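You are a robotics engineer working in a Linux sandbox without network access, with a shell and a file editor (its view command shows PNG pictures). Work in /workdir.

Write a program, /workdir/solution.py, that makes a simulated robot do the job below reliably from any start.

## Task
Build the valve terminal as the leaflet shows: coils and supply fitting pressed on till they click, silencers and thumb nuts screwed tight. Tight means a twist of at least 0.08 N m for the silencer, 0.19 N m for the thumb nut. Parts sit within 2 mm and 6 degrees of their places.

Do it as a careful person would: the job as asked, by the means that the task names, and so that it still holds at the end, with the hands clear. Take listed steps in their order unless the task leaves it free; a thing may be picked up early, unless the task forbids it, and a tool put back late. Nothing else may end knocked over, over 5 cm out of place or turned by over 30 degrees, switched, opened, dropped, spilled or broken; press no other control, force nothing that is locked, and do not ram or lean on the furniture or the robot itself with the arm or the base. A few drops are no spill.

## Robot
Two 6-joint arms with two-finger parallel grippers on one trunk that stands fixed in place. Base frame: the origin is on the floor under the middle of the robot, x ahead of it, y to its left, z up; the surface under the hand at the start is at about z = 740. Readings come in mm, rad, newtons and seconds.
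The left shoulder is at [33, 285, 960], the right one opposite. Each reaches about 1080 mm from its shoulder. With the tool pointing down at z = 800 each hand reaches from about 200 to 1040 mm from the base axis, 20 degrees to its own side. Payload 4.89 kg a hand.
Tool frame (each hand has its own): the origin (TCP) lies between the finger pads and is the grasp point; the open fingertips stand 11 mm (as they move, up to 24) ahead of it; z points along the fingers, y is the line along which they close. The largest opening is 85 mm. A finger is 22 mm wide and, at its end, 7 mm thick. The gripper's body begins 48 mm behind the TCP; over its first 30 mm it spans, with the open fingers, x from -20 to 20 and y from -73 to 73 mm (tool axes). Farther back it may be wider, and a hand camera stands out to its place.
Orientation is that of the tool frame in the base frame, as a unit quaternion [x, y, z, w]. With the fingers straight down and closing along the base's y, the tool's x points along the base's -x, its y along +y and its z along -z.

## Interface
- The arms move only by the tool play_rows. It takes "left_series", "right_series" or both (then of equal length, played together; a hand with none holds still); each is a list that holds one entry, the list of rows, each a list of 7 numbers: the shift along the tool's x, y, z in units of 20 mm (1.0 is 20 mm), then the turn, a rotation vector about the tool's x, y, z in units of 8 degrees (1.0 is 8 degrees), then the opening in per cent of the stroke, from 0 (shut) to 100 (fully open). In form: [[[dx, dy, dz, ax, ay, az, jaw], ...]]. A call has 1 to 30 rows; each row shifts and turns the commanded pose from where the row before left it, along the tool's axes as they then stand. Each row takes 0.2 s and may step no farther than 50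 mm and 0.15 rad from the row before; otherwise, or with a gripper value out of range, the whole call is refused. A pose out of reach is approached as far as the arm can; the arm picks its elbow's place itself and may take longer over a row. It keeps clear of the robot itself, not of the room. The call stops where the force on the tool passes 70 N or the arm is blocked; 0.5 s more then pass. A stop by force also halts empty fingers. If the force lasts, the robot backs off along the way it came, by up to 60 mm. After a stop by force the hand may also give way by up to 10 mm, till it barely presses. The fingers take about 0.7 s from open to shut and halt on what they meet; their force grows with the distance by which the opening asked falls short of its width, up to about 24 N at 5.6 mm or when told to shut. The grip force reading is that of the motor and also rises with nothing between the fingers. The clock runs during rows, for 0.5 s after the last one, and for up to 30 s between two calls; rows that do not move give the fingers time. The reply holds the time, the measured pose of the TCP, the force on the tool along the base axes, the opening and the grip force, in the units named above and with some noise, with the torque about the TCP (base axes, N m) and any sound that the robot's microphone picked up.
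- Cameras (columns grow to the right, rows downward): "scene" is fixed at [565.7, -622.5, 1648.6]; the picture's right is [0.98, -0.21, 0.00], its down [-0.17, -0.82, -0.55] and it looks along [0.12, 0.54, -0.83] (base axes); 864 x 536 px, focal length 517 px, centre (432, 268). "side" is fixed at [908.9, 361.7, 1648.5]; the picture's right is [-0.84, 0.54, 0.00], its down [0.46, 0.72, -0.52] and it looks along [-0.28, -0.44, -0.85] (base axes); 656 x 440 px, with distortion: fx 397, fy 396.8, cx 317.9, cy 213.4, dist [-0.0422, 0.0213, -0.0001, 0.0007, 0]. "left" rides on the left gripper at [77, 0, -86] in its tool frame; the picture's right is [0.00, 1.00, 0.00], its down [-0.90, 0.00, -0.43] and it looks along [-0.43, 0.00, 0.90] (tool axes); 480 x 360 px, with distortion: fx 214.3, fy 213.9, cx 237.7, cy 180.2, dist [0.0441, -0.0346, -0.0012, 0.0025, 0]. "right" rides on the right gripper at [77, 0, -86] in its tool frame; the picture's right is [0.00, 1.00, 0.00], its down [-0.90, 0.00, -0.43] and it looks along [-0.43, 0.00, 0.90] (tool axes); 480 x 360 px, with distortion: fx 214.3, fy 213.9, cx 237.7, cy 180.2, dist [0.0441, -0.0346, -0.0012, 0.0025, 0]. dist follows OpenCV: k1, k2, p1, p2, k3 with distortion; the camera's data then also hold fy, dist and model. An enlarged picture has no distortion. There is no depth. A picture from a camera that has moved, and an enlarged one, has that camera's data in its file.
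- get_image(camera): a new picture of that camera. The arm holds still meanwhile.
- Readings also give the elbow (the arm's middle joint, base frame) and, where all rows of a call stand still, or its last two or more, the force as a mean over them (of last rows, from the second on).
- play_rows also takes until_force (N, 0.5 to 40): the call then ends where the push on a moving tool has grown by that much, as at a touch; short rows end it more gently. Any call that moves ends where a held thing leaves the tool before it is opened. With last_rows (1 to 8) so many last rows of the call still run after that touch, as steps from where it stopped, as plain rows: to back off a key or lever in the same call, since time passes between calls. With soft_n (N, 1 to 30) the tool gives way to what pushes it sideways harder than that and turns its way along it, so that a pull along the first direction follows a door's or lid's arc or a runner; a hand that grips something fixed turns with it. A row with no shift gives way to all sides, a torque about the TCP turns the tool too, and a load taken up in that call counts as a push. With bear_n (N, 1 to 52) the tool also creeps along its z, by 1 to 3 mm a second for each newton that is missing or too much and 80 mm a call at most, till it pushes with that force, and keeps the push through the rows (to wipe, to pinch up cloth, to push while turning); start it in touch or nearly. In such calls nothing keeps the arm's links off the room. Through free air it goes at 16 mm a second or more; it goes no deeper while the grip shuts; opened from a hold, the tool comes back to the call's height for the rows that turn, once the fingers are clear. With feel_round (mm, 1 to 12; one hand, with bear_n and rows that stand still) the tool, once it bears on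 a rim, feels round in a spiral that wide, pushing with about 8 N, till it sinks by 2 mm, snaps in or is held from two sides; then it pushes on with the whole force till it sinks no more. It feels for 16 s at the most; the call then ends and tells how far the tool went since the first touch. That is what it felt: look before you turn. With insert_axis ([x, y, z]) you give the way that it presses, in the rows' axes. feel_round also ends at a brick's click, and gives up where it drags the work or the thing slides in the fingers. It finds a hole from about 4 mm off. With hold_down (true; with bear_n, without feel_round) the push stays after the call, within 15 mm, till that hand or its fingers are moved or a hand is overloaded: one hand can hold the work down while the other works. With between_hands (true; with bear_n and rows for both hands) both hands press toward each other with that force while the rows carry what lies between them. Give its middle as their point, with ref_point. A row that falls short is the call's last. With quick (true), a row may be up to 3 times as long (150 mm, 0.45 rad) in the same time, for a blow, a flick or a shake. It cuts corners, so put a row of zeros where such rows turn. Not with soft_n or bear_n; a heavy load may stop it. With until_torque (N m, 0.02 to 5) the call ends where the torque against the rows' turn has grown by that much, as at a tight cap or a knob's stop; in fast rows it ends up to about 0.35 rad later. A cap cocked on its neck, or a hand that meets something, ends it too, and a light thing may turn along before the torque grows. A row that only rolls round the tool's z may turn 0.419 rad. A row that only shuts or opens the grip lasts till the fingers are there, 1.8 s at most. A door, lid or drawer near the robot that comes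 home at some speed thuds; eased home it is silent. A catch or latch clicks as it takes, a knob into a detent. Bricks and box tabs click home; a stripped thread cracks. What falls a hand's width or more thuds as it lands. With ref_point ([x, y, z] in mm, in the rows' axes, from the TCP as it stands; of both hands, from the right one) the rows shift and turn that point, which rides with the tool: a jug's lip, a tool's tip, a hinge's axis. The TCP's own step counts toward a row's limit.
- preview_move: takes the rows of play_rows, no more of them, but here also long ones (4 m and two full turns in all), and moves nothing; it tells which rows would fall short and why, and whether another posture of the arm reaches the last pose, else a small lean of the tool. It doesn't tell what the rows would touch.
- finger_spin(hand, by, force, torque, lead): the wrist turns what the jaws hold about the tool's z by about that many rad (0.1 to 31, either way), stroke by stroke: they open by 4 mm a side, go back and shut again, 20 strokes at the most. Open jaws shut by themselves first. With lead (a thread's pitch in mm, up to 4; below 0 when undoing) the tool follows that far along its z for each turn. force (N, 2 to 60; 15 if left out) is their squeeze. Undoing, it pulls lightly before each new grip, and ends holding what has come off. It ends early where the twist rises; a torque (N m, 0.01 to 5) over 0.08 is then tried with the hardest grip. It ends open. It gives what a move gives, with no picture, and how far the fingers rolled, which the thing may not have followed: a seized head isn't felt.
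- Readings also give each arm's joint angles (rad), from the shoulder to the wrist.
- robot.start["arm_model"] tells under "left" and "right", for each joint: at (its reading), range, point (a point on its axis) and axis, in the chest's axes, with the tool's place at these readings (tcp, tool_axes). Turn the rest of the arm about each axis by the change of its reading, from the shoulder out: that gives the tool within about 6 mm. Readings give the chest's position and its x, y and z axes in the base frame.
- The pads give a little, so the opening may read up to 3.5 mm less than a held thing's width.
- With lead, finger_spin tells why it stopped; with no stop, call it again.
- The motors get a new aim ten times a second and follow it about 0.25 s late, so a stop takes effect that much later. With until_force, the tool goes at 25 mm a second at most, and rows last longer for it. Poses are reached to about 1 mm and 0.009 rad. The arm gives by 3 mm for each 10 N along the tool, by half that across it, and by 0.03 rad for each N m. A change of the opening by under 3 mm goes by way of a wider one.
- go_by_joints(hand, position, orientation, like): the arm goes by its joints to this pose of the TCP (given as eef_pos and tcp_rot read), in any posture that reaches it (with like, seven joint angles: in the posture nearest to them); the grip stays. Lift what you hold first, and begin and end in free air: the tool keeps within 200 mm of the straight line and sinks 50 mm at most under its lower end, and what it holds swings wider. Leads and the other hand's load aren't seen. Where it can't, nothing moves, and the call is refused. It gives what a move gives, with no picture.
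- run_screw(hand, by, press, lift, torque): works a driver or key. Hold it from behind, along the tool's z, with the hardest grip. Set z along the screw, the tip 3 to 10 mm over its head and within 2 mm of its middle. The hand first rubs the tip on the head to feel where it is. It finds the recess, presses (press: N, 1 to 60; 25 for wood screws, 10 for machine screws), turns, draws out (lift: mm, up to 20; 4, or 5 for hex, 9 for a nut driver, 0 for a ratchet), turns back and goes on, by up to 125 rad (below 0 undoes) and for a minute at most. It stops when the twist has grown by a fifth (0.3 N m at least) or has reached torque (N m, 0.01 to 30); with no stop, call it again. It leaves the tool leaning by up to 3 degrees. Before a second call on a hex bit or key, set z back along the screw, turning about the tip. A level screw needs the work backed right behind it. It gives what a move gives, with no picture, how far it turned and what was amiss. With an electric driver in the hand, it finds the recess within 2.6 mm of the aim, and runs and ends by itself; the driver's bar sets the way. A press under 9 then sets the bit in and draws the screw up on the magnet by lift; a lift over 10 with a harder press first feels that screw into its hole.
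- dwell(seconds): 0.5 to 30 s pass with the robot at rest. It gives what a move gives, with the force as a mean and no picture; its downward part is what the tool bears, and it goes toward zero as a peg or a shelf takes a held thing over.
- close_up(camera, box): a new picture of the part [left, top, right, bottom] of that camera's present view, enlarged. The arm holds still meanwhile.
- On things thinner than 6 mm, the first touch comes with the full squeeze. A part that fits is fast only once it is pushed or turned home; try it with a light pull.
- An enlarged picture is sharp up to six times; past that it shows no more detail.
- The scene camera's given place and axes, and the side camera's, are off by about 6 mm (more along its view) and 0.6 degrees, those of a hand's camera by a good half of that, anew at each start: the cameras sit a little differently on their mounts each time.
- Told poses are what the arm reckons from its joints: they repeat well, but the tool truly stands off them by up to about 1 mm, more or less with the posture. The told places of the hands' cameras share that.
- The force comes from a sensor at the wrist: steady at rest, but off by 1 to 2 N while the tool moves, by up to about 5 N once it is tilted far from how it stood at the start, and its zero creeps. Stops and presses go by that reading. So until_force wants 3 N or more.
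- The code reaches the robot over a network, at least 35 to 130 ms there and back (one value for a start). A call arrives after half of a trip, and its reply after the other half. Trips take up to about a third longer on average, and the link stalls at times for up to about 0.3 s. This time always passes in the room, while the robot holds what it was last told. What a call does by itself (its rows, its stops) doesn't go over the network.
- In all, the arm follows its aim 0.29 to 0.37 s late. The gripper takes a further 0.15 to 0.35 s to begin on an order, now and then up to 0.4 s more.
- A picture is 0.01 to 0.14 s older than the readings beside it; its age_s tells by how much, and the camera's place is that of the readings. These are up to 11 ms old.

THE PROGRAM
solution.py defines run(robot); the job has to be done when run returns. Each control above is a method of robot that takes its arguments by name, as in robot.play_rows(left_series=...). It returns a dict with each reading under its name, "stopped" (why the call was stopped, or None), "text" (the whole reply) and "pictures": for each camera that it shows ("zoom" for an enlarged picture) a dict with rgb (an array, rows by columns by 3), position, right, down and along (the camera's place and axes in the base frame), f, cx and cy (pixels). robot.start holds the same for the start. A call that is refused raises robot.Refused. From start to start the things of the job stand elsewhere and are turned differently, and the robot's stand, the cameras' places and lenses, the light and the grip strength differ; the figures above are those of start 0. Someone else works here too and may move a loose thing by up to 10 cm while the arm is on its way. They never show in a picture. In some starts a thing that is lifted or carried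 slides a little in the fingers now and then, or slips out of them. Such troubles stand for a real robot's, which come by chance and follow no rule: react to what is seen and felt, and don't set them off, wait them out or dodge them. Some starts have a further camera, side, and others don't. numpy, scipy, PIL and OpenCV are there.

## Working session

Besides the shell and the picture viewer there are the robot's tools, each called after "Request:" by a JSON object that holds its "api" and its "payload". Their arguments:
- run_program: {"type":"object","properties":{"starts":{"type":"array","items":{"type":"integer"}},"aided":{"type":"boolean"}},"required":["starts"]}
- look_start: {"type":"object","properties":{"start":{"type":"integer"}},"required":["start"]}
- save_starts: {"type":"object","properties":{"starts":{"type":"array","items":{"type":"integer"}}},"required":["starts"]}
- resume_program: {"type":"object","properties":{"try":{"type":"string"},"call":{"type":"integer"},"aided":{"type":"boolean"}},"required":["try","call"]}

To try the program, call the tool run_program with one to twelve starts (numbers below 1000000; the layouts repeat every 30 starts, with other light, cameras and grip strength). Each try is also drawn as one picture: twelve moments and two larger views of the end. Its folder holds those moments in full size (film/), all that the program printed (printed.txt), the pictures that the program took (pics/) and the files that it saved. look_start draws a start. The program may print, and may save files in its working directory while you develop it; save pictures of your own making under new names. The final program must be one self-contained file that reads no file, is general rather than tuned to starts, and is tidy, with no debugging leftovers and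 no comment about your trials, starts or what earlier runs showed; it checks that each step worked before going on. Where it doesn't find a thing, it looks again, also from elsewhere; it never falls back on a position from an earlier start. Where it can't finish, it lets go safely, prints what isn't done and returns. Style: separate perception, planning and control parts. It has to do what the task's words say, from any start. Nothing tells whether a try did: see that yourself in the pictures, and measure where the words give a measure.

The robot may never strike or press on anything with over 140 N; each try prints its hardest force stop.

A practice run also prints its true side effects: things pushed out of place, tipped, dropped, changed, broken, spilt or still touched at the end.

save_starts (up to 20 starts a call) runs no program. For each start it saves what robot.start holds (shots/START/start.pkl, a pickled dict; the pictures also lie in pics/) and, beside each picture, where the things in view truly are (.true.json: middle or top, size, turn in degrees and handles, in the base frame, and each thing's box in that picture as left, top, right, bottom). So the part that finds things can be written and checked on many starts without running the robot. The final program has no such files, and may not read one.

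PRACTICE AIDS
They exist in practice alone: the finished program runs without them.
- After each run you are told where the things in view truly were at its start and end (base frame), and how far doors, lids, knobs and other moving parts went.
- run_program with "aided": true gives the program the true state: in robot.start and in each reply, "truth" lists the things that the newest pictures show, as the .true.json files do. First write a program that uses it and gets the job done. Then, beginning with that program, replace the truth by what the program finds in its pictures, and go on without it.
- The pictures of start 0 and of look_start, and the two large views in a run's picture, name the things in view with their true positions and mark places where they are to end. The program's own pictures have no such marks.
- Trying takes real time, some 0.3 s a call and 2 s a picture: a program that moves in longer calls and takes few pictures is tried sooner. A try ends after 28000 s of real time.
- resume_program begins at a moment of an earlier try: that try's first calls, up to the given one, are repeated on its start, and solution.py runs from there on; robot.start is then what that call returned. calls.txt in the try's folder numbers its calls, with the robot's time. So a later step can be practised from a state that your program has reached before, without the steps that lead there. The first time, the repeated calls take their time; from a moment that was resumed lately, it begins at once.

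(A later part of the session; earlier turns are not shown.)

```bash
cd /workdir; cat dev/src/4a_reach.py dev/src/4b_plan.py dev/src/5_control.py
```

```text
# ======================================================================
# PLANNING
# ======================================================================

Posture = namedtuple("Posture", "wrist forward sideways forearm_end stretch roll")


class Kinematics:
    """One arm with its elbow up: where its wrist is for a pose of the tool, and whether it reaches it."""

    def __init__(self, start, hand):
        model = start["arm_model"][hand]
        points, axes = np.array(model["point"]), np.array(model["axis"])
        self.base = np.array(start["chest position"]) + points[0]
        self.hand_length = (np.array(model["tcp"]) - points[5]) @ model["tool_axes"][2]
        self.wrist_length = abs((points[6] - points[5]) @ axes[5])
        self.offset = (points[5] - points[0]) @ axes[1]
        self.length = sum(norm(np.cross(points[b] - points[a], axes[1])) for a, b in ((1, 3), (3, 4)))
        self.roll_limit = np.degrees(model["range"][6][1])

    def posture(self, tool):
        wrist = tool[:3, 3] - self.hand_length * tool[:3, 2]
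        out = wrist - self.base
        bearing = np.arctan2(out[1], out[0]) - np.arcsin(self.offset / np.hypot(out[0], out[1]))
        c, s, (x, y, z) = np.cos(bearing), np.sin(bearing), tool[:3, 2]
        sideways, forward = np.array([-s, c, 0]), unit(np.array([-z * c, -z * s, x * c + y * s]))
        end = wrist - self.wrist_length * forward - self.offset * sideways
        roll = np.degrees(np.arctan2(forward @ tool[:3, 1], -forward @ tool[:3, 0]))
        return Posture(wrist, forward, sideways, end, norm(end - self.base), roll)

    def spare(self, tool):
        """How many mm of reach are left at that pose; below zero if it can't be reached."""
        posture = self.posture(tool)
        if abs(posture.roll) > self.roll_limit - 8 or abs(posture.sideways @ tool[:3, 2]) > 0.88:
            return -1.0
        return self.length - 3 - posture.stretch

    def pulled_in(self, tool):
        """The pose, moved level toward the shoulder as far as reach demands."""
        posture = self.posture(tool)
        out = posture.forearm_end - self.base
        excess = norm(out[:2]) - np.sqrt((self.length - 2) ** 2 - out[2] ** 2)
        return shift(*(-max(0.0, excess) * unit(out[:2]))) @ tool

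    def between(self, start, end, share):
        """A pose on the straight way, with the wrist rolling through the range that it has."""
        z = unit((1 - share) * start[:3, 2] + share * end[:3, 2])
        tool = make_pose((1 - share) * start[:3, 3] + share * end[:3, 3], np.c_[z, z, z])
        forward = self.posture(tool).forward
        tool[:3, :3] = np.c_[-forward, np.cross(forward, z), z]
        return tool @ turn("z", (1 - share) * self.posture(start).roll + share * self.posture(end).roll)

    def line(self, start, end, stride, degrees=7.0):
        """Poses from start to end, at most stride mm and so many degrees apart."""
        a, b = self.posture(start), self.posture(end)
        lean = angle_between(start[:3, 2], end[:3, 2])
        twist = b.roll - a.roll - wrapped(heading(b.sideways) - heading(a.sideways))
        count = int(max(norm(end[:3, 3] - start[:3, 3]) / stride, np.hypot(lean, twist) / degrees)) + 1
        return [self.between(start, end, (i + 1) / count) for i in range(count - 1)] + [end]


class Relief:
    """How high things stand over each square mm round the manifold."""

    SIZE = np.array([850, 1400])

    def __init__(self, bench, things, ground=None):
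        self.corner = bench[:2, 3] - (350, 700)
        self.maps = {0: np.full(self.SIZE, BENCH_Z, np.float32) if ground is None else ground.maps[0].copy()}
        for body, pose in things:
            for solid in body.solids:
                self.add(Body([solid]), pose)

    def add(self, body, pose):
        corners = apply(pose, body.corners)[:, :2] - self.corner
        low, high = (np.int32(np.clip(bound, 0, self.SIZE)) for bound in (corners.min(0), corners.max(0) + 1))
        points = grid(*(np.arange(a, b) + 0.5 + c for a, b, c in zip(low, high, self.corner)), [BENCH_Z])
        eye = apply(pose, body.middle) + 1e5 * UP
        rays = unit(points - eye)
        tops = eye[2] + rays[:, 2] * body.cast(apply(inverse(pose), eye), rays @ pose[:3, :3])[0]
        window = self.maps[0][low[0]:high[0], low[1]:high[1]]
        window[:] = np.maximum(window, tops.reshape(window.shape))

    def headroom(self, points, margin):
        """How far the points stay above everything within margin mm of them."""
        if margin not in self.maps:
            self.maps[margin] = cv2.dilate(self.maps[0], disc(margin) if margin < 10 else np.ones((2 * margin + 1,) * 2))
        i, j = np.clip(points[:, :2] - self.corner, 0, self.SIZE - 1).astype(int).T
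        return np.min(points[:, 2] - self.maps[margin][i, j])

    def clears(self, tool, opening, margin, above=-1.5):
        """Whether the fingers and the hand keep off everything."""
        return (self.headroom(apply(tool, finger_points(round(opening))), margin) > above and
                self.headroom(apply(tool, HAND.skin), max(margin, 10)) > max(above, 4))

    def free_spots(self, bench):
        """Places on this workstation's bare bench, each with how far it is to the next thing."""
        room = cv2.distanceTransform(np.uint8(self.maps[0] < BENCH_Z + 1), cv2.DIST_L2, 3)
        points = apply(bench, grid(np.arange(-185, 150, 12), np.arange(-330, 380, 12), [0]))
        return points, room[tuple(np.int32(points[:, :2] - self.corner).T)]


class World:
    """What is known to be on the bench."""

    def __init__(self, manifold, leaflet):
        self.manifold, self.leaflet, self.bench, self.parts = manifold, leaflet, bench_under(manifold), []
        self.fixed = [Placed(MANIFOLD, manifold), *(Placed(body, self.bench) for body in (RACKS, MARKINGS, NEXT_STATION))]
        for pose in (leaflet, self.bench @ NEXT_LEAFLET):
            self.fixed += [Placed(LEAFLET, pose), Placed(LEAFLET_FOOT, pose @ inverse(LEAFLET_LEAN))]
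        self.ground = Relief(self.bench, self.fixed)

    def take_in(self, seen):
        """Takes a sighting for the nearest part of its kind that isn't known."""
        missing = [part for part in self.parts if part.kind is seen.kind and not part.known]
        min(missing, key=lambda part: norm(part.middle - seen.middle)).update(seen)

    def placed_parts(self, *but):
        return [part.placed for part in self.parts if part.known and part not in but]

    def things(self, *but):
        return self.fixed + self.placed_parts(*but)

    def relief(self, *but):
        return Relief(self.bench, self.placed_parts(*but), self.ground)


@lru_cache(maxsize=None)
def finger_points(opening):
    points = fingers(opening).skin
    return points[points[:, 2] > -47]


def reaches(kinematics, relief, tool, spare=0.0):
    """Whether the arm gets there with its wrist joints well clear of everything."""
    posture = kinematics.posture(tool)
    joints = np.array([posture.wrist, posture.wrist - kinematics.wrist_length * posture.forward, posture.forearm_end])
    own_side = tool[1, 3] * np.sign(kinematics.base[1]) > -250
    return own_side and kinematics.spare(tool) > spare and relief.headroom(joints, 50) > 65


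def route(kinematics, relief, start, end, opening, load):
    """Poses that lead up from start and across, with room to spare, to over end. load: points that ride along."""
    points = np.concatenate([finger_points(round(opening))[::3], load])

    def roomy(tool):
        return (apply(tool, points)[:, 2].min() > BENCH_Z + 46 and relief.headroom(apply(tool, points), 16) > 10 and
                relief.headroom(apply(tool, HAND.skin), 16) > 10 and reaches(kinematics, relief, tool, -2))

    for height in min(start[2, 3], end[2, 3]) + np.arange(0, 400, 12):
        over_start, over_end = (raised(pose, max(0, height - pose[2, 3])) for pose in (start, end))
        if all(roomy(kinematics.pulled_in(pose)) for pose in [over_start, *kinematics.line(over_start, over_end, 20)]):
            legs = [kinematics.line(start, over_start, 25), [over_start], kinematics.line(over_start, over_end, 40)]
            return [kinematics.pulled_in(pose) for leg in legs for pose in leg]
    return None


def viewpoint(kinematics, relief, target, distance, yaw, slant, aside=14):
    """A pose of the tool from which its camera sees the target past the fingers, as near as can be to that
    yaw and that slant from the vertical; aside is the angle between the tool and the line of sight."""
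    choices = itertools.product(range(-120, 121, 15), range(0, 43, 6), (0, 8))
    for more_yaw, more_slant, less_aside in sorted(choices, key=lambda c: abs(c[0]) / 3 + c[1] + 0.7 * c[2]):
        tool = pointing_down(yaw + more_yaw, slant + more_slant - aside + less_aside)
        sight = (tool @ turn("y", less_aside - aside))[:3, 2]
        tool[:3, 3] = target - distance * sight - tool[:3, :3] @ CAMERA_MOUNT[:3, 3]
        if reaches(kinematics, relief, tool, 3) and relief.clears(tool, FULL_OPENING, 16, 30):
            return tool
    return None


# pose: the part's once the fingers are shut, with the turn about its axis that the grasp is for.
# exact: the pads come down flat on the part; otherwise they turn it as they shut.
Grasp = namedtuple("Grasp", "pose tool width opening exact cost")
Transfer = namedtuple("Transfer", "arm grasp target final cost")


def tools_for(grip, pose, rough):
    """Poses of the tool for that grip, with their costs; rough ones are off its middle or shallow."""
    axis = pose[:3, :3] @ grip.axis
    along = unit(np.cross(axis, pose[:3, 2] if tilt(pose) < 30 else UP))
    frame = make_pose(apply(pose, grip.middle), np.c_[along, axis, np.cross(along, axis)])
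    offsets, bites = ((0, -6, 6), {grip.bite, min(grip.bite, 2.2)}) if rough else ((0,), (grip.bite,))
    for side, pitch, offset, bite in itertools.product((0, 180), range(-60, 61, 10), offsets, bites):
        pad_depth = 5 + 6 * (abs(np.sin(np.radians(pitch))) + np.cos(np.radians(pitch)))
        tool = frame @ shift(offset, 0, pad_depth - bite) @ pointing_down(side, pitch)
        if tilt(tool) > 118:
            cost = 0.4 * (180 - tilt(tool)) + 3 * abs(offset) + 5 * (grip.bite - bite)
            yield tool @ shift(0, 0, 11 - tip_reach(grip.width)), cost


def ways_to_shut(grip, pose, rough):
    """The part's poses once the fingers are shut, each with the mm of extra opening that it takes:
    for fingers that lean with the part, and for level ones."""
    axis = pose[:3, :3] @ grip.axis
    if abs(axis[2]) < 0.5 and (rough or grip.axis.max() == 1):
        yield pose, 0.0
    if rough and 0.15 < abs(axis[2]) < 0.8:
        yield swing(axis, axis * (1, 1, 0), apply(pose, grip.middle)) @ pose, 8 * abs(axis[2])


def grasps(kind, pose, relief, rough):
    """All grasps of a part at that pose for which the fingers have room."""
    for variant, (rank, grip) in itertools.product(variants(kind, pose), enumerate(kind.grips)):
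        for held, extra in ways_to_shut(grip, variant, rough):
            exact = not extra and grip.axis.max() == 1
            for tool, cost in tools_for(grip, held, rough):
                for crowding, (gap, margin) in enumerate(((7, 5), (5, 3), (3.5, 2), (2.5, 1))):
                    opening = min(FULL_OPENING, grip.width + extra + 2 * gap)
                    if relief.clears(tool, opening, margin) and relief.clears(tool, grip.width, margin):
                        cost += 4 * rank + 3 * crowding ** 2 + 20 * (not exact)
                        yield Grasp(held, tool, grip.width, opening, exact, cost)
                        break


def carried(grasp, target):
    """The pose of the tool when the grasped part is at the target."""
    return target @ inverse(grasp.pose) @ grasp.tool


def strain(kinematics, tool):
    """A cost for a stretched arm and a wrist that is rolled far."""
    return 6 * ramp(kinematics.spare(tool), 50, 0) + abs(kinematics.posture(tool).roll) / 60


def reachable_grasps(part, relief, arms, rough=False):
    """(cost, arm, grasp), best first; a grasp near to where the hand is now comes a little cheaper."""
    options = []
    for grasp, arm in itertools.product(grasps(part.kind, part.pose, relief, rough), arms):
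        if reaches(arm.kinematics, relief, grasp.tool) and arm.kinematics.spare(raised(grasp.tool, 25)) > 0:
            way = norm(grasp.tool[:2, 3] - arm.aim[:2, 3]) / 150 + norm(grasp.tool[:3, 0] - arm.aim[:3, 0]) * 2
            options.append((grasp.cost + strain(arm.kinematics, grasp.tool) + way, arm, grasp))
    return sorted(options, key=lambda option: option[0])


def plan_direct(part, goal, relief, arms, most_lean):
    """The best transfer that takes the part straight to its goal, or None."""
    best = None
    for cost, arm, grasp in reachable_grasps(part, relief, arms):
        lean = angle_between(grasp.tool[:3, 2], -grasp.pose[:3, 2])
        if lean > most_lean or (best and cost > best.cost):
            continue
        for target in variants(part.kind, goal):
            tool = carried(grasp, target)
            total = cost + strain(arm.kinematics, tool) + 0.3 * lean
            if best and total > best.cost or not reaches(arm.kinematics, relief, raised(tool, 45)):
                continue
            for crowding, margin in enumerate((5, 3, 1)):
                if all(relief.clears(tool, grasp.width + gap, margin) for gap in (0, 3)):
                    if not best or total + 2 * crowding < best.cost:
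                        best = Transfer(arm, grasp, target, True, total + 2 * crowding)
                    break
    return best


def relay_spots(part, goal, relief, arms, bench):
    """Free spots that the arm nearer to the goal reaches with ease, best first, each with a cost."""
    builder = min((arm.kinematics for arm in arms), key=lambda kinematics: norm(kinematics.base - goal[:3, 3]))
    points, room = relief.free_spots(bench)
    spare = np.array([builder.spare(shift(*point) @ raised(pointing_down(), 80)) for point in points])
    usable = (room > 24) & (spare > 0) & (points[:, 1] * np.sign(builder.base[1]) > -220)
    points, room = points[usable], room[usable]
    costs = 40 * ramp(room, 55, 24) + (norm(points - part.middle) + norm(points - goal[:3, 3])) / 60
    spots = []
    for index in np.argsort(costs):
        if all(norm(points[index] - spot) > 35 for spot, _ in spots):
            spots.append((points[index], costs[index]))
    return spots


def leads_to(grasp, target):
    """Whether the hand stays above the bench when it puts the part down like that."""
    tool = carried(grasp, target)
    return tilt(tool) > 118 and apply(tool, finger_points(round(grasp.width + 6)))[:, 2].min() > BENCH_Z - 1.5


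def can_be_raised(part, relief, arms):
    """Whether a hand can turn the part into a rest that is nearer to upright."""
    targets = [resting(part.kind.body, rest) for rest in part.kind.rests if tilt(rest.turn) < tilt(part.pose) - 30]
    return any(leads_to(grasp, target) and reaches(arm.kinematics, relief, raised(grasp.tool, 25), 30)
               for _, arm, grasp in reachable_grasps(part, relief, arms) for target in targets)


def plan_relay(part, spots, relief, arms, is_handy):
    """A transfer to one of the spots: upright and handy if that can be done, else in a rest from which the next
    transfer can raise the part, else just as it hangs. None if there is none."""
    kind, body = part.kind, part.kind.body
    options = reachable_grasps(part, relief, arms, rough=True)
    rests = sorted((rest for rest in kind.rests if not rest.height), key=lambda rest: tilt(rest.turn))
    as_it_hangs = [Rest(make_pose((0, 0, 0), grasp.pose[:3, :3])) for _, _, grasp in options[:1]]
    for number, rest in enumerate(rests + as_it_hangs):
        turns = [resting(body, rest, yaw) for yaw in range(0, 360, 30)]

        @lru_cache(maxsize=None)
        def suits(spot_number, turn_number):
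            there = Part(kind, shift(*spots[spot_number][0][:2]) @ turns[turn_number])
            if relief.headroom(apply(there.pose, body.skin), 10) < -0.5:
                return False
            if number == 0:
                return bool(is_handy(there))
            return number == len(rests) or tilt(rest.turn) < 80 or can_be_raised(there, relief, arms)

        fitting = itertools.islice((option for option in options if leads_to(option[2], turns[0])), 40)
        for (cost, arm, grasp), (spot_number, (spot, _)) in sorted(
                itertools.product(fitting, enumerate(spots)), key=lambda option: option[0][0] + option[1][1][1]):
            targets = [shift(*spot[:2]) @ pose for pose in turns]
            for turn_number in np.argsort([strain(arm.kinematics, carried(grasp, target)) for target in targets]):
                tool = carried(grasp, targets[turn_number])
                if (reaches(arm.kinematics, relief, tool, 20) and relief.clears(tool, grasp.width + 6, 5) and
                        suits(spot_number, turn_number)):
                    return Transfer(arm, grasp, targets[turn_number], False, cost)
    return None


def plan_set_down(part, hold, arm, spots, relief):
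    """Where to put a part that is held but can't be built in: upright if that can be done, else as it hangs."""
    axes = make_pose((0, 0, 0), part.pose[:3, :3])
    for way_up, (spot, _), yaw in itertools.product((swing(axes[:3, 2], UP) @ axes, axes), spots,
                                                    (0, 30, -30, 60, -60, 90, -90)):
        target = resting(part.kind.body, Rest(way_up), yaw, spot)
        tool = target @ inverse(hold)
        if (reaches(arm.kinematics, relief, tool, 20) and relief.clears(raised(tool, 2), arm.opening + 8, 5) and
                relief.headroom(apply(target, part.kind.body.skin), 10) > -0.5):
            return target
    return None


# ======================================================================
# CONTROL
# ======================================================================

class Trouble(Exception):
    """A step didn't work as planned."""


class Lost(Exception):
    """The job can't be finished."""


class Arm:
    """One arm with its gripper and its camera."""

    def __init__(self, robot, hand):
        self.robot, self.hand, self.reply = robot, hand, robot.start
        self.kinematics, self.camera = Kinematics(robot.start, hand), Camera()
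        self.lens = robot.start["pictures"][hand]
        self.aim, self.jaw, self.sounds = self.tool, FULL_OPENING, ""
        self.side = np.sign(self.kinematics.base[1])
        self.home = shift(450, 520 * self.side, 1050) @ pointing_down()

    @property
    def tool(self):
        axes = Rotation.from_quat(self.reply[f"{self.hand}_tcp_rot"]).as_matrix()
        return make_pose(self.reply[f"{self.hand}_eef_pos"], axes)

    @property
    def opening(self):
        return self.reply[f"{self.hand}_gripper_width"]

    @property
    def holding(self):
        return self.jaw == 0 and self.opening > 2.5

    @property
    def clicked(self):
        return "snap" in self.sounds or "click" in self.sounds

    def note(self, reply):
        self.reply = reply
        self.sounds += "".join(line for line in reply["text"].splitlines() if line.startswith("heard"))

    def rows(self, poses):
        """The rows that take the aim through these poses."""
        rows, at = [], self.aim
        for pose in poses:
            step = step_between(at, pose)
            count = int(max(norm(step[:3]) / 48, norm(step[3:]) / 0.145)) + 1
            for _ in range(count):
                local = step.reshape(2, 3) @ at[:3, :3] / count
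                rows.append([*(local[0] / 20).tolist(), *(np.degrees(local[1]) / 8).tolist(),
                             float(100 * self.jaw / FULL_OPENING)])
                at = moved(at, step / count)
        return rows

    def play(self, poses, **options):
        """Moves the aim through the poses. Returns why the move was stopped, or None."""
        rows = self.rows(poses)
        for first in range(0, len(rows), 30):
            self.note(self.robot.play_rows(**{f"{self.hand}_series": [rows[first:first + 30]]}, **options))
            if self.reply["stopped"]:
                self.aim = self.tool
                return self.reply["stopped"]
        self.aim = poses[-1]
        return None

    def follow(self, poses, **options):
        """Moves through free air and comes to rest."""
        stopped = self.play([*poses, poses[-1]], **options)
        self.aim = self.tool
        error = step_between(self.tool, poses[-1])
        if stopped or norm(error[:3]) > 8 or norm(error[3:]) > 0.06:
            raise Trouble(f"the {self.hand} hand didn't get to its place ({stopped or 'it fell short'})")

    def go(self, pose, stride=40.0, **options):
        self.follow([self.kinematics.pulled_in(p) for p in self.kinematics.line(self.aim, pose, stride)], **options)

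    def trim(self, pose):
        """Takes out what a move has left of the way to the pose."""
        for _ in range(3):
            error = step_between(self.tool, pose)
            if np.abs(error[:3]).max() < 0.6 and np.abs(error[3:]).max() < 0.006:
                break
            self.aim = self.tool
            self.play([pose, pose])
        self.aim = self.tool

    def lift(self, height):
        steps = [step for step in (4, 12, 25, 45, 70, 100) if step < height - 5] + [height]
        self.follow([self.kinematics.pulled_in(raised(self.aim, step)) for step in steps])

    def lower(self, depth, force, stride=1.5):
        """Goes straight down by that much, or till the push has grown by that force. Tells whether it has."""
        steps = np.linspace(0, depth, int(abs(depth) / stride) + 2)[1:]
        return bool(self.play([raised(self.aim, -step) for step in steps], until_force=force))

    def set_jaw(self, opening):
        self.jaw = float(np.clip(opening, 0, FULL_OPENING))
        self.play([self.aim])

    def spin(self, angle, torque, pitch):
        """Screws in what is between the fingers. Returns the twist that stopped it, or 0."""
        self.note(self.robot.finger_spin(hand=self.hand, by=angle, force=20, torque=torque, lead=pitch))
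        self.aim, self.jaw = self.tool, self.opening
        reason = self.reply["stopped"] or ""
        slipped = re.search(r"at about (\d+\.?\d*) N m", reason)
        return torque if "rose to the torque" in reason else float(slipped[1]) if slipped else 0.0

    def photograph(self, points, margin=0.0):
        """An enlarged picture of the points and so many mm around them."""
        local = apply(inverse(self.tool @ self.camera.mount), points)
        depth = np.maximum(local[:, 2:], 20)
        pixels = local[:, :2] / depth * self.lens["f"] + (self.lens["cx"], self.lens["cy"])
        size, border = np.array(self.lens["rgb"].shape[1::-1]), margin * self.lens["f"] / depth
        low, high = np.clip((pixels - border).min(0), 0, size), np.clip((pixels + border).max(0), 0, size)
        half = size * max(1 / 6, *((high - low) / size)) / 2
        middle = np.clip((low + high) / 2, half, size - half)
        corners = [int(round(value)) for value in (*(middle - half), *(middle + half))]
        picture = self.robot.close_up(camera=self.hand, box=corners)["pictures"]["zoom"]
        return View(picture, self.opening, self.camera)
```

```bash
cd /workdir; sed -n 1,290p dev/src/6_job.py
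```

```text
# ======================================================================
# JOB
# ======================================================================

@dataclass(eq=False)
class Seat:
    """place: the part's pose in the manifold's frame. entry: how far above that it meets its pins, stem or port.
    play: how far above it the part may stop when it has gone on. lean: how far the tool may lean, in degrees.
    torque: the twist that counts as tight."""
    kind: Kind
    place: np.ndarray
    entry: float
    play: float
    lean: float
    snaps: bool = False
    torque: float = 0.0


THREAD_PITCH = 1.0
ATTEMPTS = 16

# Where to try, along and across the pads, when a part stands on the rim of its seat.
HOPS = sorted(grid(np.arange(-3, 4) * 1.2, np.arange(-2, 3) * 1.2), key=lambda hop: np.hypot(hop[0], 1.3 * hop[1]))


def leaflet_steps(valve_order):
    """The seats of each step."""
    return [[Seat(SUPPLY_FITTING, shift(*SUPPLY_PORT, -0.5), 7, 3.5, 21, snaps=True),
             *(Seat(SILENCERS, shift(*port, -0.5), 7, 4.8, 2, torque=0.08) for port in EXHAUST_PORTS)],
            [Seat(SEAL_PLATES, shift(0, y, 0), PIN_TOP, 2.5, 31) for y in STATIONS],
            [Seat(VALVES[paint], shift(VALVE_X, y, 5), PIN_TOP - 5, 2.2, 31) for paint, y in zip(valve_order, STATIONS)],
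            [Seat(COILS, shift(VALVE_X + STEM_X, y, 5 + STEM_FOOT), STEM_TOP - STEM_FOOT, 6, 21, snaps=True)
             for y in STATIONS],
            [Seat(CLAMP_BAR, shift(STUDS[0][0], 0, 35), STUD_TOP - 35, 3, 11)],
            [Seat(THUMB_NUTS, shift(*stud, 41), STUD_TOP - 41, 10, 2, torque=0.19) for stud in STUDS]]


class Cell:
    """Both arms at the bench: moves one at a time and keeps the world up to date by looking."""

    def __init__(self, robot):
        self.arms = [Arm(robot, "right"), Arm(robot, "left")]
        self.world = None

    def travel(self, arm, pose, opening=None, held=None):
        """Takes the arm to the pose, with the part that it holds, once the other arm is out of the way."""
        for other in self.arms:
            if other is not arm and pose is not arm.home:
                self.park(other)
        load = apply(inverse(arm.tool) @ held.pose, held.kind.body.skin) if held else np.empty((0, 3))
        arm.jaw = arm.jaw if opening is None else opening
        poses = route(arm.kinematics, self.world.relief(held), arm.aim, pose, max(arm.jaw, arm.opening), load)
        if poses is None:
            raise Trouble(f"there is no free way for the {arm.hand} hand")
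        arm.follow(poses)
        if poses[-1][2, 3] > pose[2, 3] + 0.5:
            arm.go(pose, 4, until_force=8)

    def park(self, arm):
        if norm(arm.aim[:3, 3] - arm.home[:3, 3]) > 20:
            if self.world:
                self.travel(arm, arm.home)
            else:
                arm.go(arm.home)

    def visit(self, arm, target, distance, yaw=0, slant=14, aside=14):
        """Brings the arm's camera to where it sees the target. Tells whether there is such a place."""
        pose = viewpoint(arm.kinematics, self.world.relief(), target, distance, yaw, slant, aside)
        if pose is not None:
            self.travel(arm, pose, FULL_OPENING)
        return pose is not None

    def find_workplace(self):
        """Finds the manifold and the leaflet from high above."""
        arm = self.arms[0]
        self.park(self.arms[1])
        for x, y in ((720, 0), (820, -100), (620, -100), (720, 100), (720, -250), (520, 0)):
            arm.go(shift(x, y, 1060) @ pointing_down(0, 4))
            bench = grid(np.arange(x - 140, x + 200, 10), np.arange(y - 280, y + 281, 10), [BENCH_Z])
            view = arm.photograph(bench)
            arm.camera.balance(view, bench)
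            manifold = find_manifold(view)
            for aside in (0, -80, 80) if manifold is not None else ():
                arm.go(arm.kinematics.pulled_in(bench_under(manifold) @ shift(20, aside, 320) @ pointing_down(0, 28)))
                view = arm.photograph(apply(manifold, grid((120, 380), (-400, 400), (-24, 100))))
                leaflet = find_leaflet(view, bench_under(manifold))
                if leaflet is not None:
                    self.world = World(manifold, leaflet)
                    manifold = self.calibrate(arm)
                    self.world = World(manifold, fit(LEAFLET, leaflet, [view], reaches=(8, 5, 3))[0])
                    return
        raise Trouble("the manifold and its leaflet weren't found")

    def calibrate(self, arm):
        """Learns how the arm's camera sits and sees. Returns the manifold's pose."""
        manifold, views = self.world.manifold, []
        for more_yaw in (0, 35):
            for yaw, slant, aside, y in ((0, 30, 5, 0), (-75, 20, 10, 60), (75, 20, 10, -60), (-150, 10, 15, 0)):
                if self.visit(arm, apply(manifold, (0, y * arm.side, 0)), 250, (yaw + more_yaw) * arm.side, slant, aside):
                    span = (y * arm.side - 100, y * arm.side + 100) if y else (-157, 157)
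                    if not views:
                        bench = apply(self.world.bench, grid(range(-200, 140, 10), range(-280, 281, 10), [0]))
                        arm.camera.balance(arm.photograph(bench), bench)
                    views.append(arm.photograph(apply(manifold, grid((-35, 45), span, [0])), 8))
            self.visit(arm, apply(self.world.bench, (125 - 2 * more_yaw, 330 * arm.side, 0)), 340)
            pad_view = arm.photograph(apply(arm.tool, grid((-11, 11), (-50, 50), (0, 12))), 10)
            pose, score = calibrate(arm.camera, views, manifold, pad_view)
            if score > SURE:
                return pose
            arm.camera.mount = CAMERA_MOUNT
        raise Trouble(f"the {arm.hand} camera's pictures don't match the manifold")

    def read_leaflet(self):
        arm, leaflet = self.arms[0], self.world.leaflet
        for distance, yaw in ((380, 0), (300, 20), (300, -20)):
            if self.visit(arm, apply(leaflet, (90, 0, 0)), distance, yaw, 45, 10):
                order = read_valve_order([arm.photograph(apply(leaflet, np.c_[places, np.zeros(4)]), 30)
                                          for places in LEAFLET_VALVES], leaflet)
                if order:
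                    return order
        raise Trouble("the leaflet couldn't be read")

    def sweep(self, arm, offset=0):
        """Views of the arm's half of the workstation."""
        bench, views = self.world.bench, []
        for x, y in ((125, 330), (125, 110), (-115, 110), (-115, 330)):
            x, y = x + offset, (y + offset) * arm.side
            if self.visit(arm, apply(bench, (x, y, 0)), 340):
                views += [arm.photograph(apply(bench, grid((x - 130, x + 130), (at - 165, at + 165), [0])))
                          for at in (y - 125, y + 125)]
        return views

    def survey(self):
        """Finds everything. Returns the steps that the leaflet shows."""
        self.find_workplace()
        views = self.sweep(self.arms[0])
        steps = leaflet_steps(self.read_leaflet())
        self.calibrate(self.arms[1])
        views += self.sweep(self.arms[1])
        kinds, world = [seat.kind for step in steps for seat in step], self.world
        world.parts = [Part(kind, world.bench, known=False) for kind in kinds]
        for seen in find_parts(views, kinds, world.fixed, world.bench):
            world.take_in(seen)
        return steps

    def review(self, point, yaws=(-50, 50), distance=270):
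        """Looks round the point from two sides and brings the parts there up to date. Returns the views."""
        world, point = self.world, np.array([*point[:2], BENCH_Z + 10])
        arm = min(self.arms, key=lambda a: norm(a.kinematics.base - point) + 0.3 * norm(a.aim[:3, 3] - point))
        views = [arm.photograph(point[None], distance - 140) for yaw in yaws if self.visit(arm, point, distance, yaw)]
        for part in world.parts:
            others = world.things(part)
            if part.known and not part.fast and in_sight(part, views, others) > 1:
                seen = refine(part.kind, part.pose, views, others)
                part.known = seen.score > POSSIBLE
                if seen.sure:
                    part.update(seen)
        missing = [part.kind for part in world.parts if not part.known]
        for seen in find_parts(views, missing, world.things(), world.bench):
            if seen.score > seen.kind.sure + 0.05:
                world.take_in(seen)
        return views

    def search(self, part, goal):
        """Looks for a part that isn't known: round where it last was, at its goal, and then all over the bench."""
        places = sorted(apply(self.world.bench, grid((-130, 20, 170), range(-360, 361, 180), [0])),
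                        key=lambda place: norm(place - part.middle))
        guesses, sightings = [part.pose, goal], [Part(part.kind, part.pose)]

        def sighted(views):
            if not part.known:
                sightings.append(find_stray(views, part.kind, guesses, self.world.things(), self.world.bench))
                if sightings[-1].sure:
                    part.update(sightings[-1])
            return part.known

        for place in (part.middle, *places):
            if sighted(self.review(place)):
                return
            first = sightings[-1]
            if first.score > LIKELY or len(sightings) == 2:
                guesses.append(first.pose)
                if sighted(self.review(first.middle if first.score > LIKELY else place, (-100, 0, 100), 240)):
                    return
                second = sightings[-1]
                if norm(first.middle - second.middle) < 5 and min(first.score, second.score) > part.kind.sure - 0.1:
                    break
        best = max(sightings, key=lambda seen: seen.score)
        if best.score > LIKELY:
            part.update(best)

    def look_at(self, arm, part):
        """Measures the part anew from where the arm is. Tells whether it is still there."""
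        view = arm.photograph(apply(part.pose, part.kind.body.corners), 12)
        others = self.world.things(part)
        seen = refine(part.kind, part.pose, [view], others, (6, 4, 2, 1, 0.6))
        if seen.score < part.kind.sure + 0.1:
            again = recognise(Spot(0, view, view.project(part.middle), part.middle), [view], [part.kind], others)
            seen = again if again and again.score > seen.score + 0.05 and not overlaps(again, others) else seen
        if seen.score > LIKELY:
            part.update(seen)
        part.known = seen.score > LIKELY or (seen.score > POSSIBLE and part.sure)
        return part.known

    def locate(self, arm, things, point):
        """How these things lie off their known poses for this arm, as it stands, near that point."""
        view, whole = arm.photograph(point[None], 75), joined(things)
        others = [other for other in self.world.things() if not any(other.pose is thing.pose for thing in things)]
        pose, score = fit(*whole, [view], (3, 3, 0.3, 0.002, 0.002, 0.01), (3, 1.5, 0.8, 0.5), others)
        return pose @ inverse(whole.pose) if score > LIKELY else np.eye(4)


class Planner:
    """Decides which part is moved next, and how."""

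    def __init__(self, world, arms, steps):
        self.world, self.arms, self.seats, self.built = world, arms, list(itertools.chain(*steps)), {}

    def open_seats(self):
        return [seat for seat in self.seats if seat not in self.built]

    def loose(self):
        return [part for part in self.world.parts if part.known and part not in self.built.values()]

    def goal(self, seat):
        return self.world.manifold @ seat.place

    def last_seat(self, kind):
        return [seat for seat in self.seats if seat.kind is kind][-1]

    def is_in(self, part, seat):
        """Whether the part sits on the seat, fastened or not."""
        error = min((step_between(self.goal(seat), pose) for pose in variants(part.kind, part.pose)),
                    key=lambda step: norm(step[3:]))
        return (part.known and norm(error[:2]) < 3 and abs(error[2]) < seat.play + 0.7 and
                norm(error[3:]) < np.radians(12 if seat.snaps or seat.torque else 4))

    def base(self, seat):
        """What shows where the seat is: a coil's own valve, or else the manifold with the parts nearby."""
        point = self.goal(seat)[:3, 3]
        near = sorted(self.built.values(), key=lambda part: norm(part.middle - point))
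        if seat.kind is COILS:
            return [part.placed for part in near if part.kind.body not in (COIL, PLATE)][:1]
        return [self.world.fixed[0], *(part.placed for part in near if norm(part.middle - point) < 90)]

    def finished(self, relief, before=None):
        """The relief with the terminal built up to that seat."""
        seats = itertools.takewhile(lambda seat: seat is not before, self.seats)
        return Relief(self.world.bench, [Placed(seat.kind.body, self.goal(seat)) for seat in seats], relief)

    def direct(self, part, seat):
        return plan_direct(part, self.goal(seat), self.world.relief(part), self.arms, seat.lean)

    def relay(self, part, seat, least_way=0):
        """A transfer to a free spot that stays free and from which the part can be built in."""
        relief, goal = self.world.relief(part), self.goal(seat)
        spots = [(spot, cost) for spot, cost in relay_spots(part, goal, self.finished(relief), self.arms, self.world.bench)
                 if norm(spot - part.middle) > least_way]
        later = self.finished(relief, before=seat)
        return plan_relay(part, spots, relief, self.arms, lambda there: plan_direct(there, goal, later, self.arms, seat.lean))

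    def onward(self, part, seat):
        return self.direct(part, seat) or self.relay(part, seat)

    def aside(self, part):
        return self.relay(part, self.last_seat(part.kind), least_way=60)

    def choose(self, seat):
        """The part to move next for this seat, and a function that plans its transfer."""
        def urgency(part):
            x, y, _ = apply(inverse(self.world.manifold), part.middle)
            transfer = self.direct(part, seat)
            return not (-45 < x < 70 and abs(y) < 165), transfer.cost if transfer else np.inf

        parts = sorted((part for part in self.loose() if part.kind is seat.kind), key=urgency)
        if not parts:
            raise Lost(f"a {seat.kind.name} is nowhere to be seen")
        for part in parts:
            if self.onward(part, seat):
                return part, partial(self.onward, part, seat)
        for count, part in itertools.product((1, 2, 3), parts):
            neighbours = sorted(self.loose(), key=lambda other: norm(other.middle - part.middle))[1:5]
            for group in itertools.combinations(neighbours, count):
                if reachable_grasps(part, self.world.relief(part, *group), self.arms, rough=True):
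                    for other in filter(self.aside, group):
                        return other, partial(self.aside, other)
        parts[0].known = False
        raise Trouble(f"no hand can get at the {seat.kind.name}")

    def gets_hemmed_in(self, part):
```

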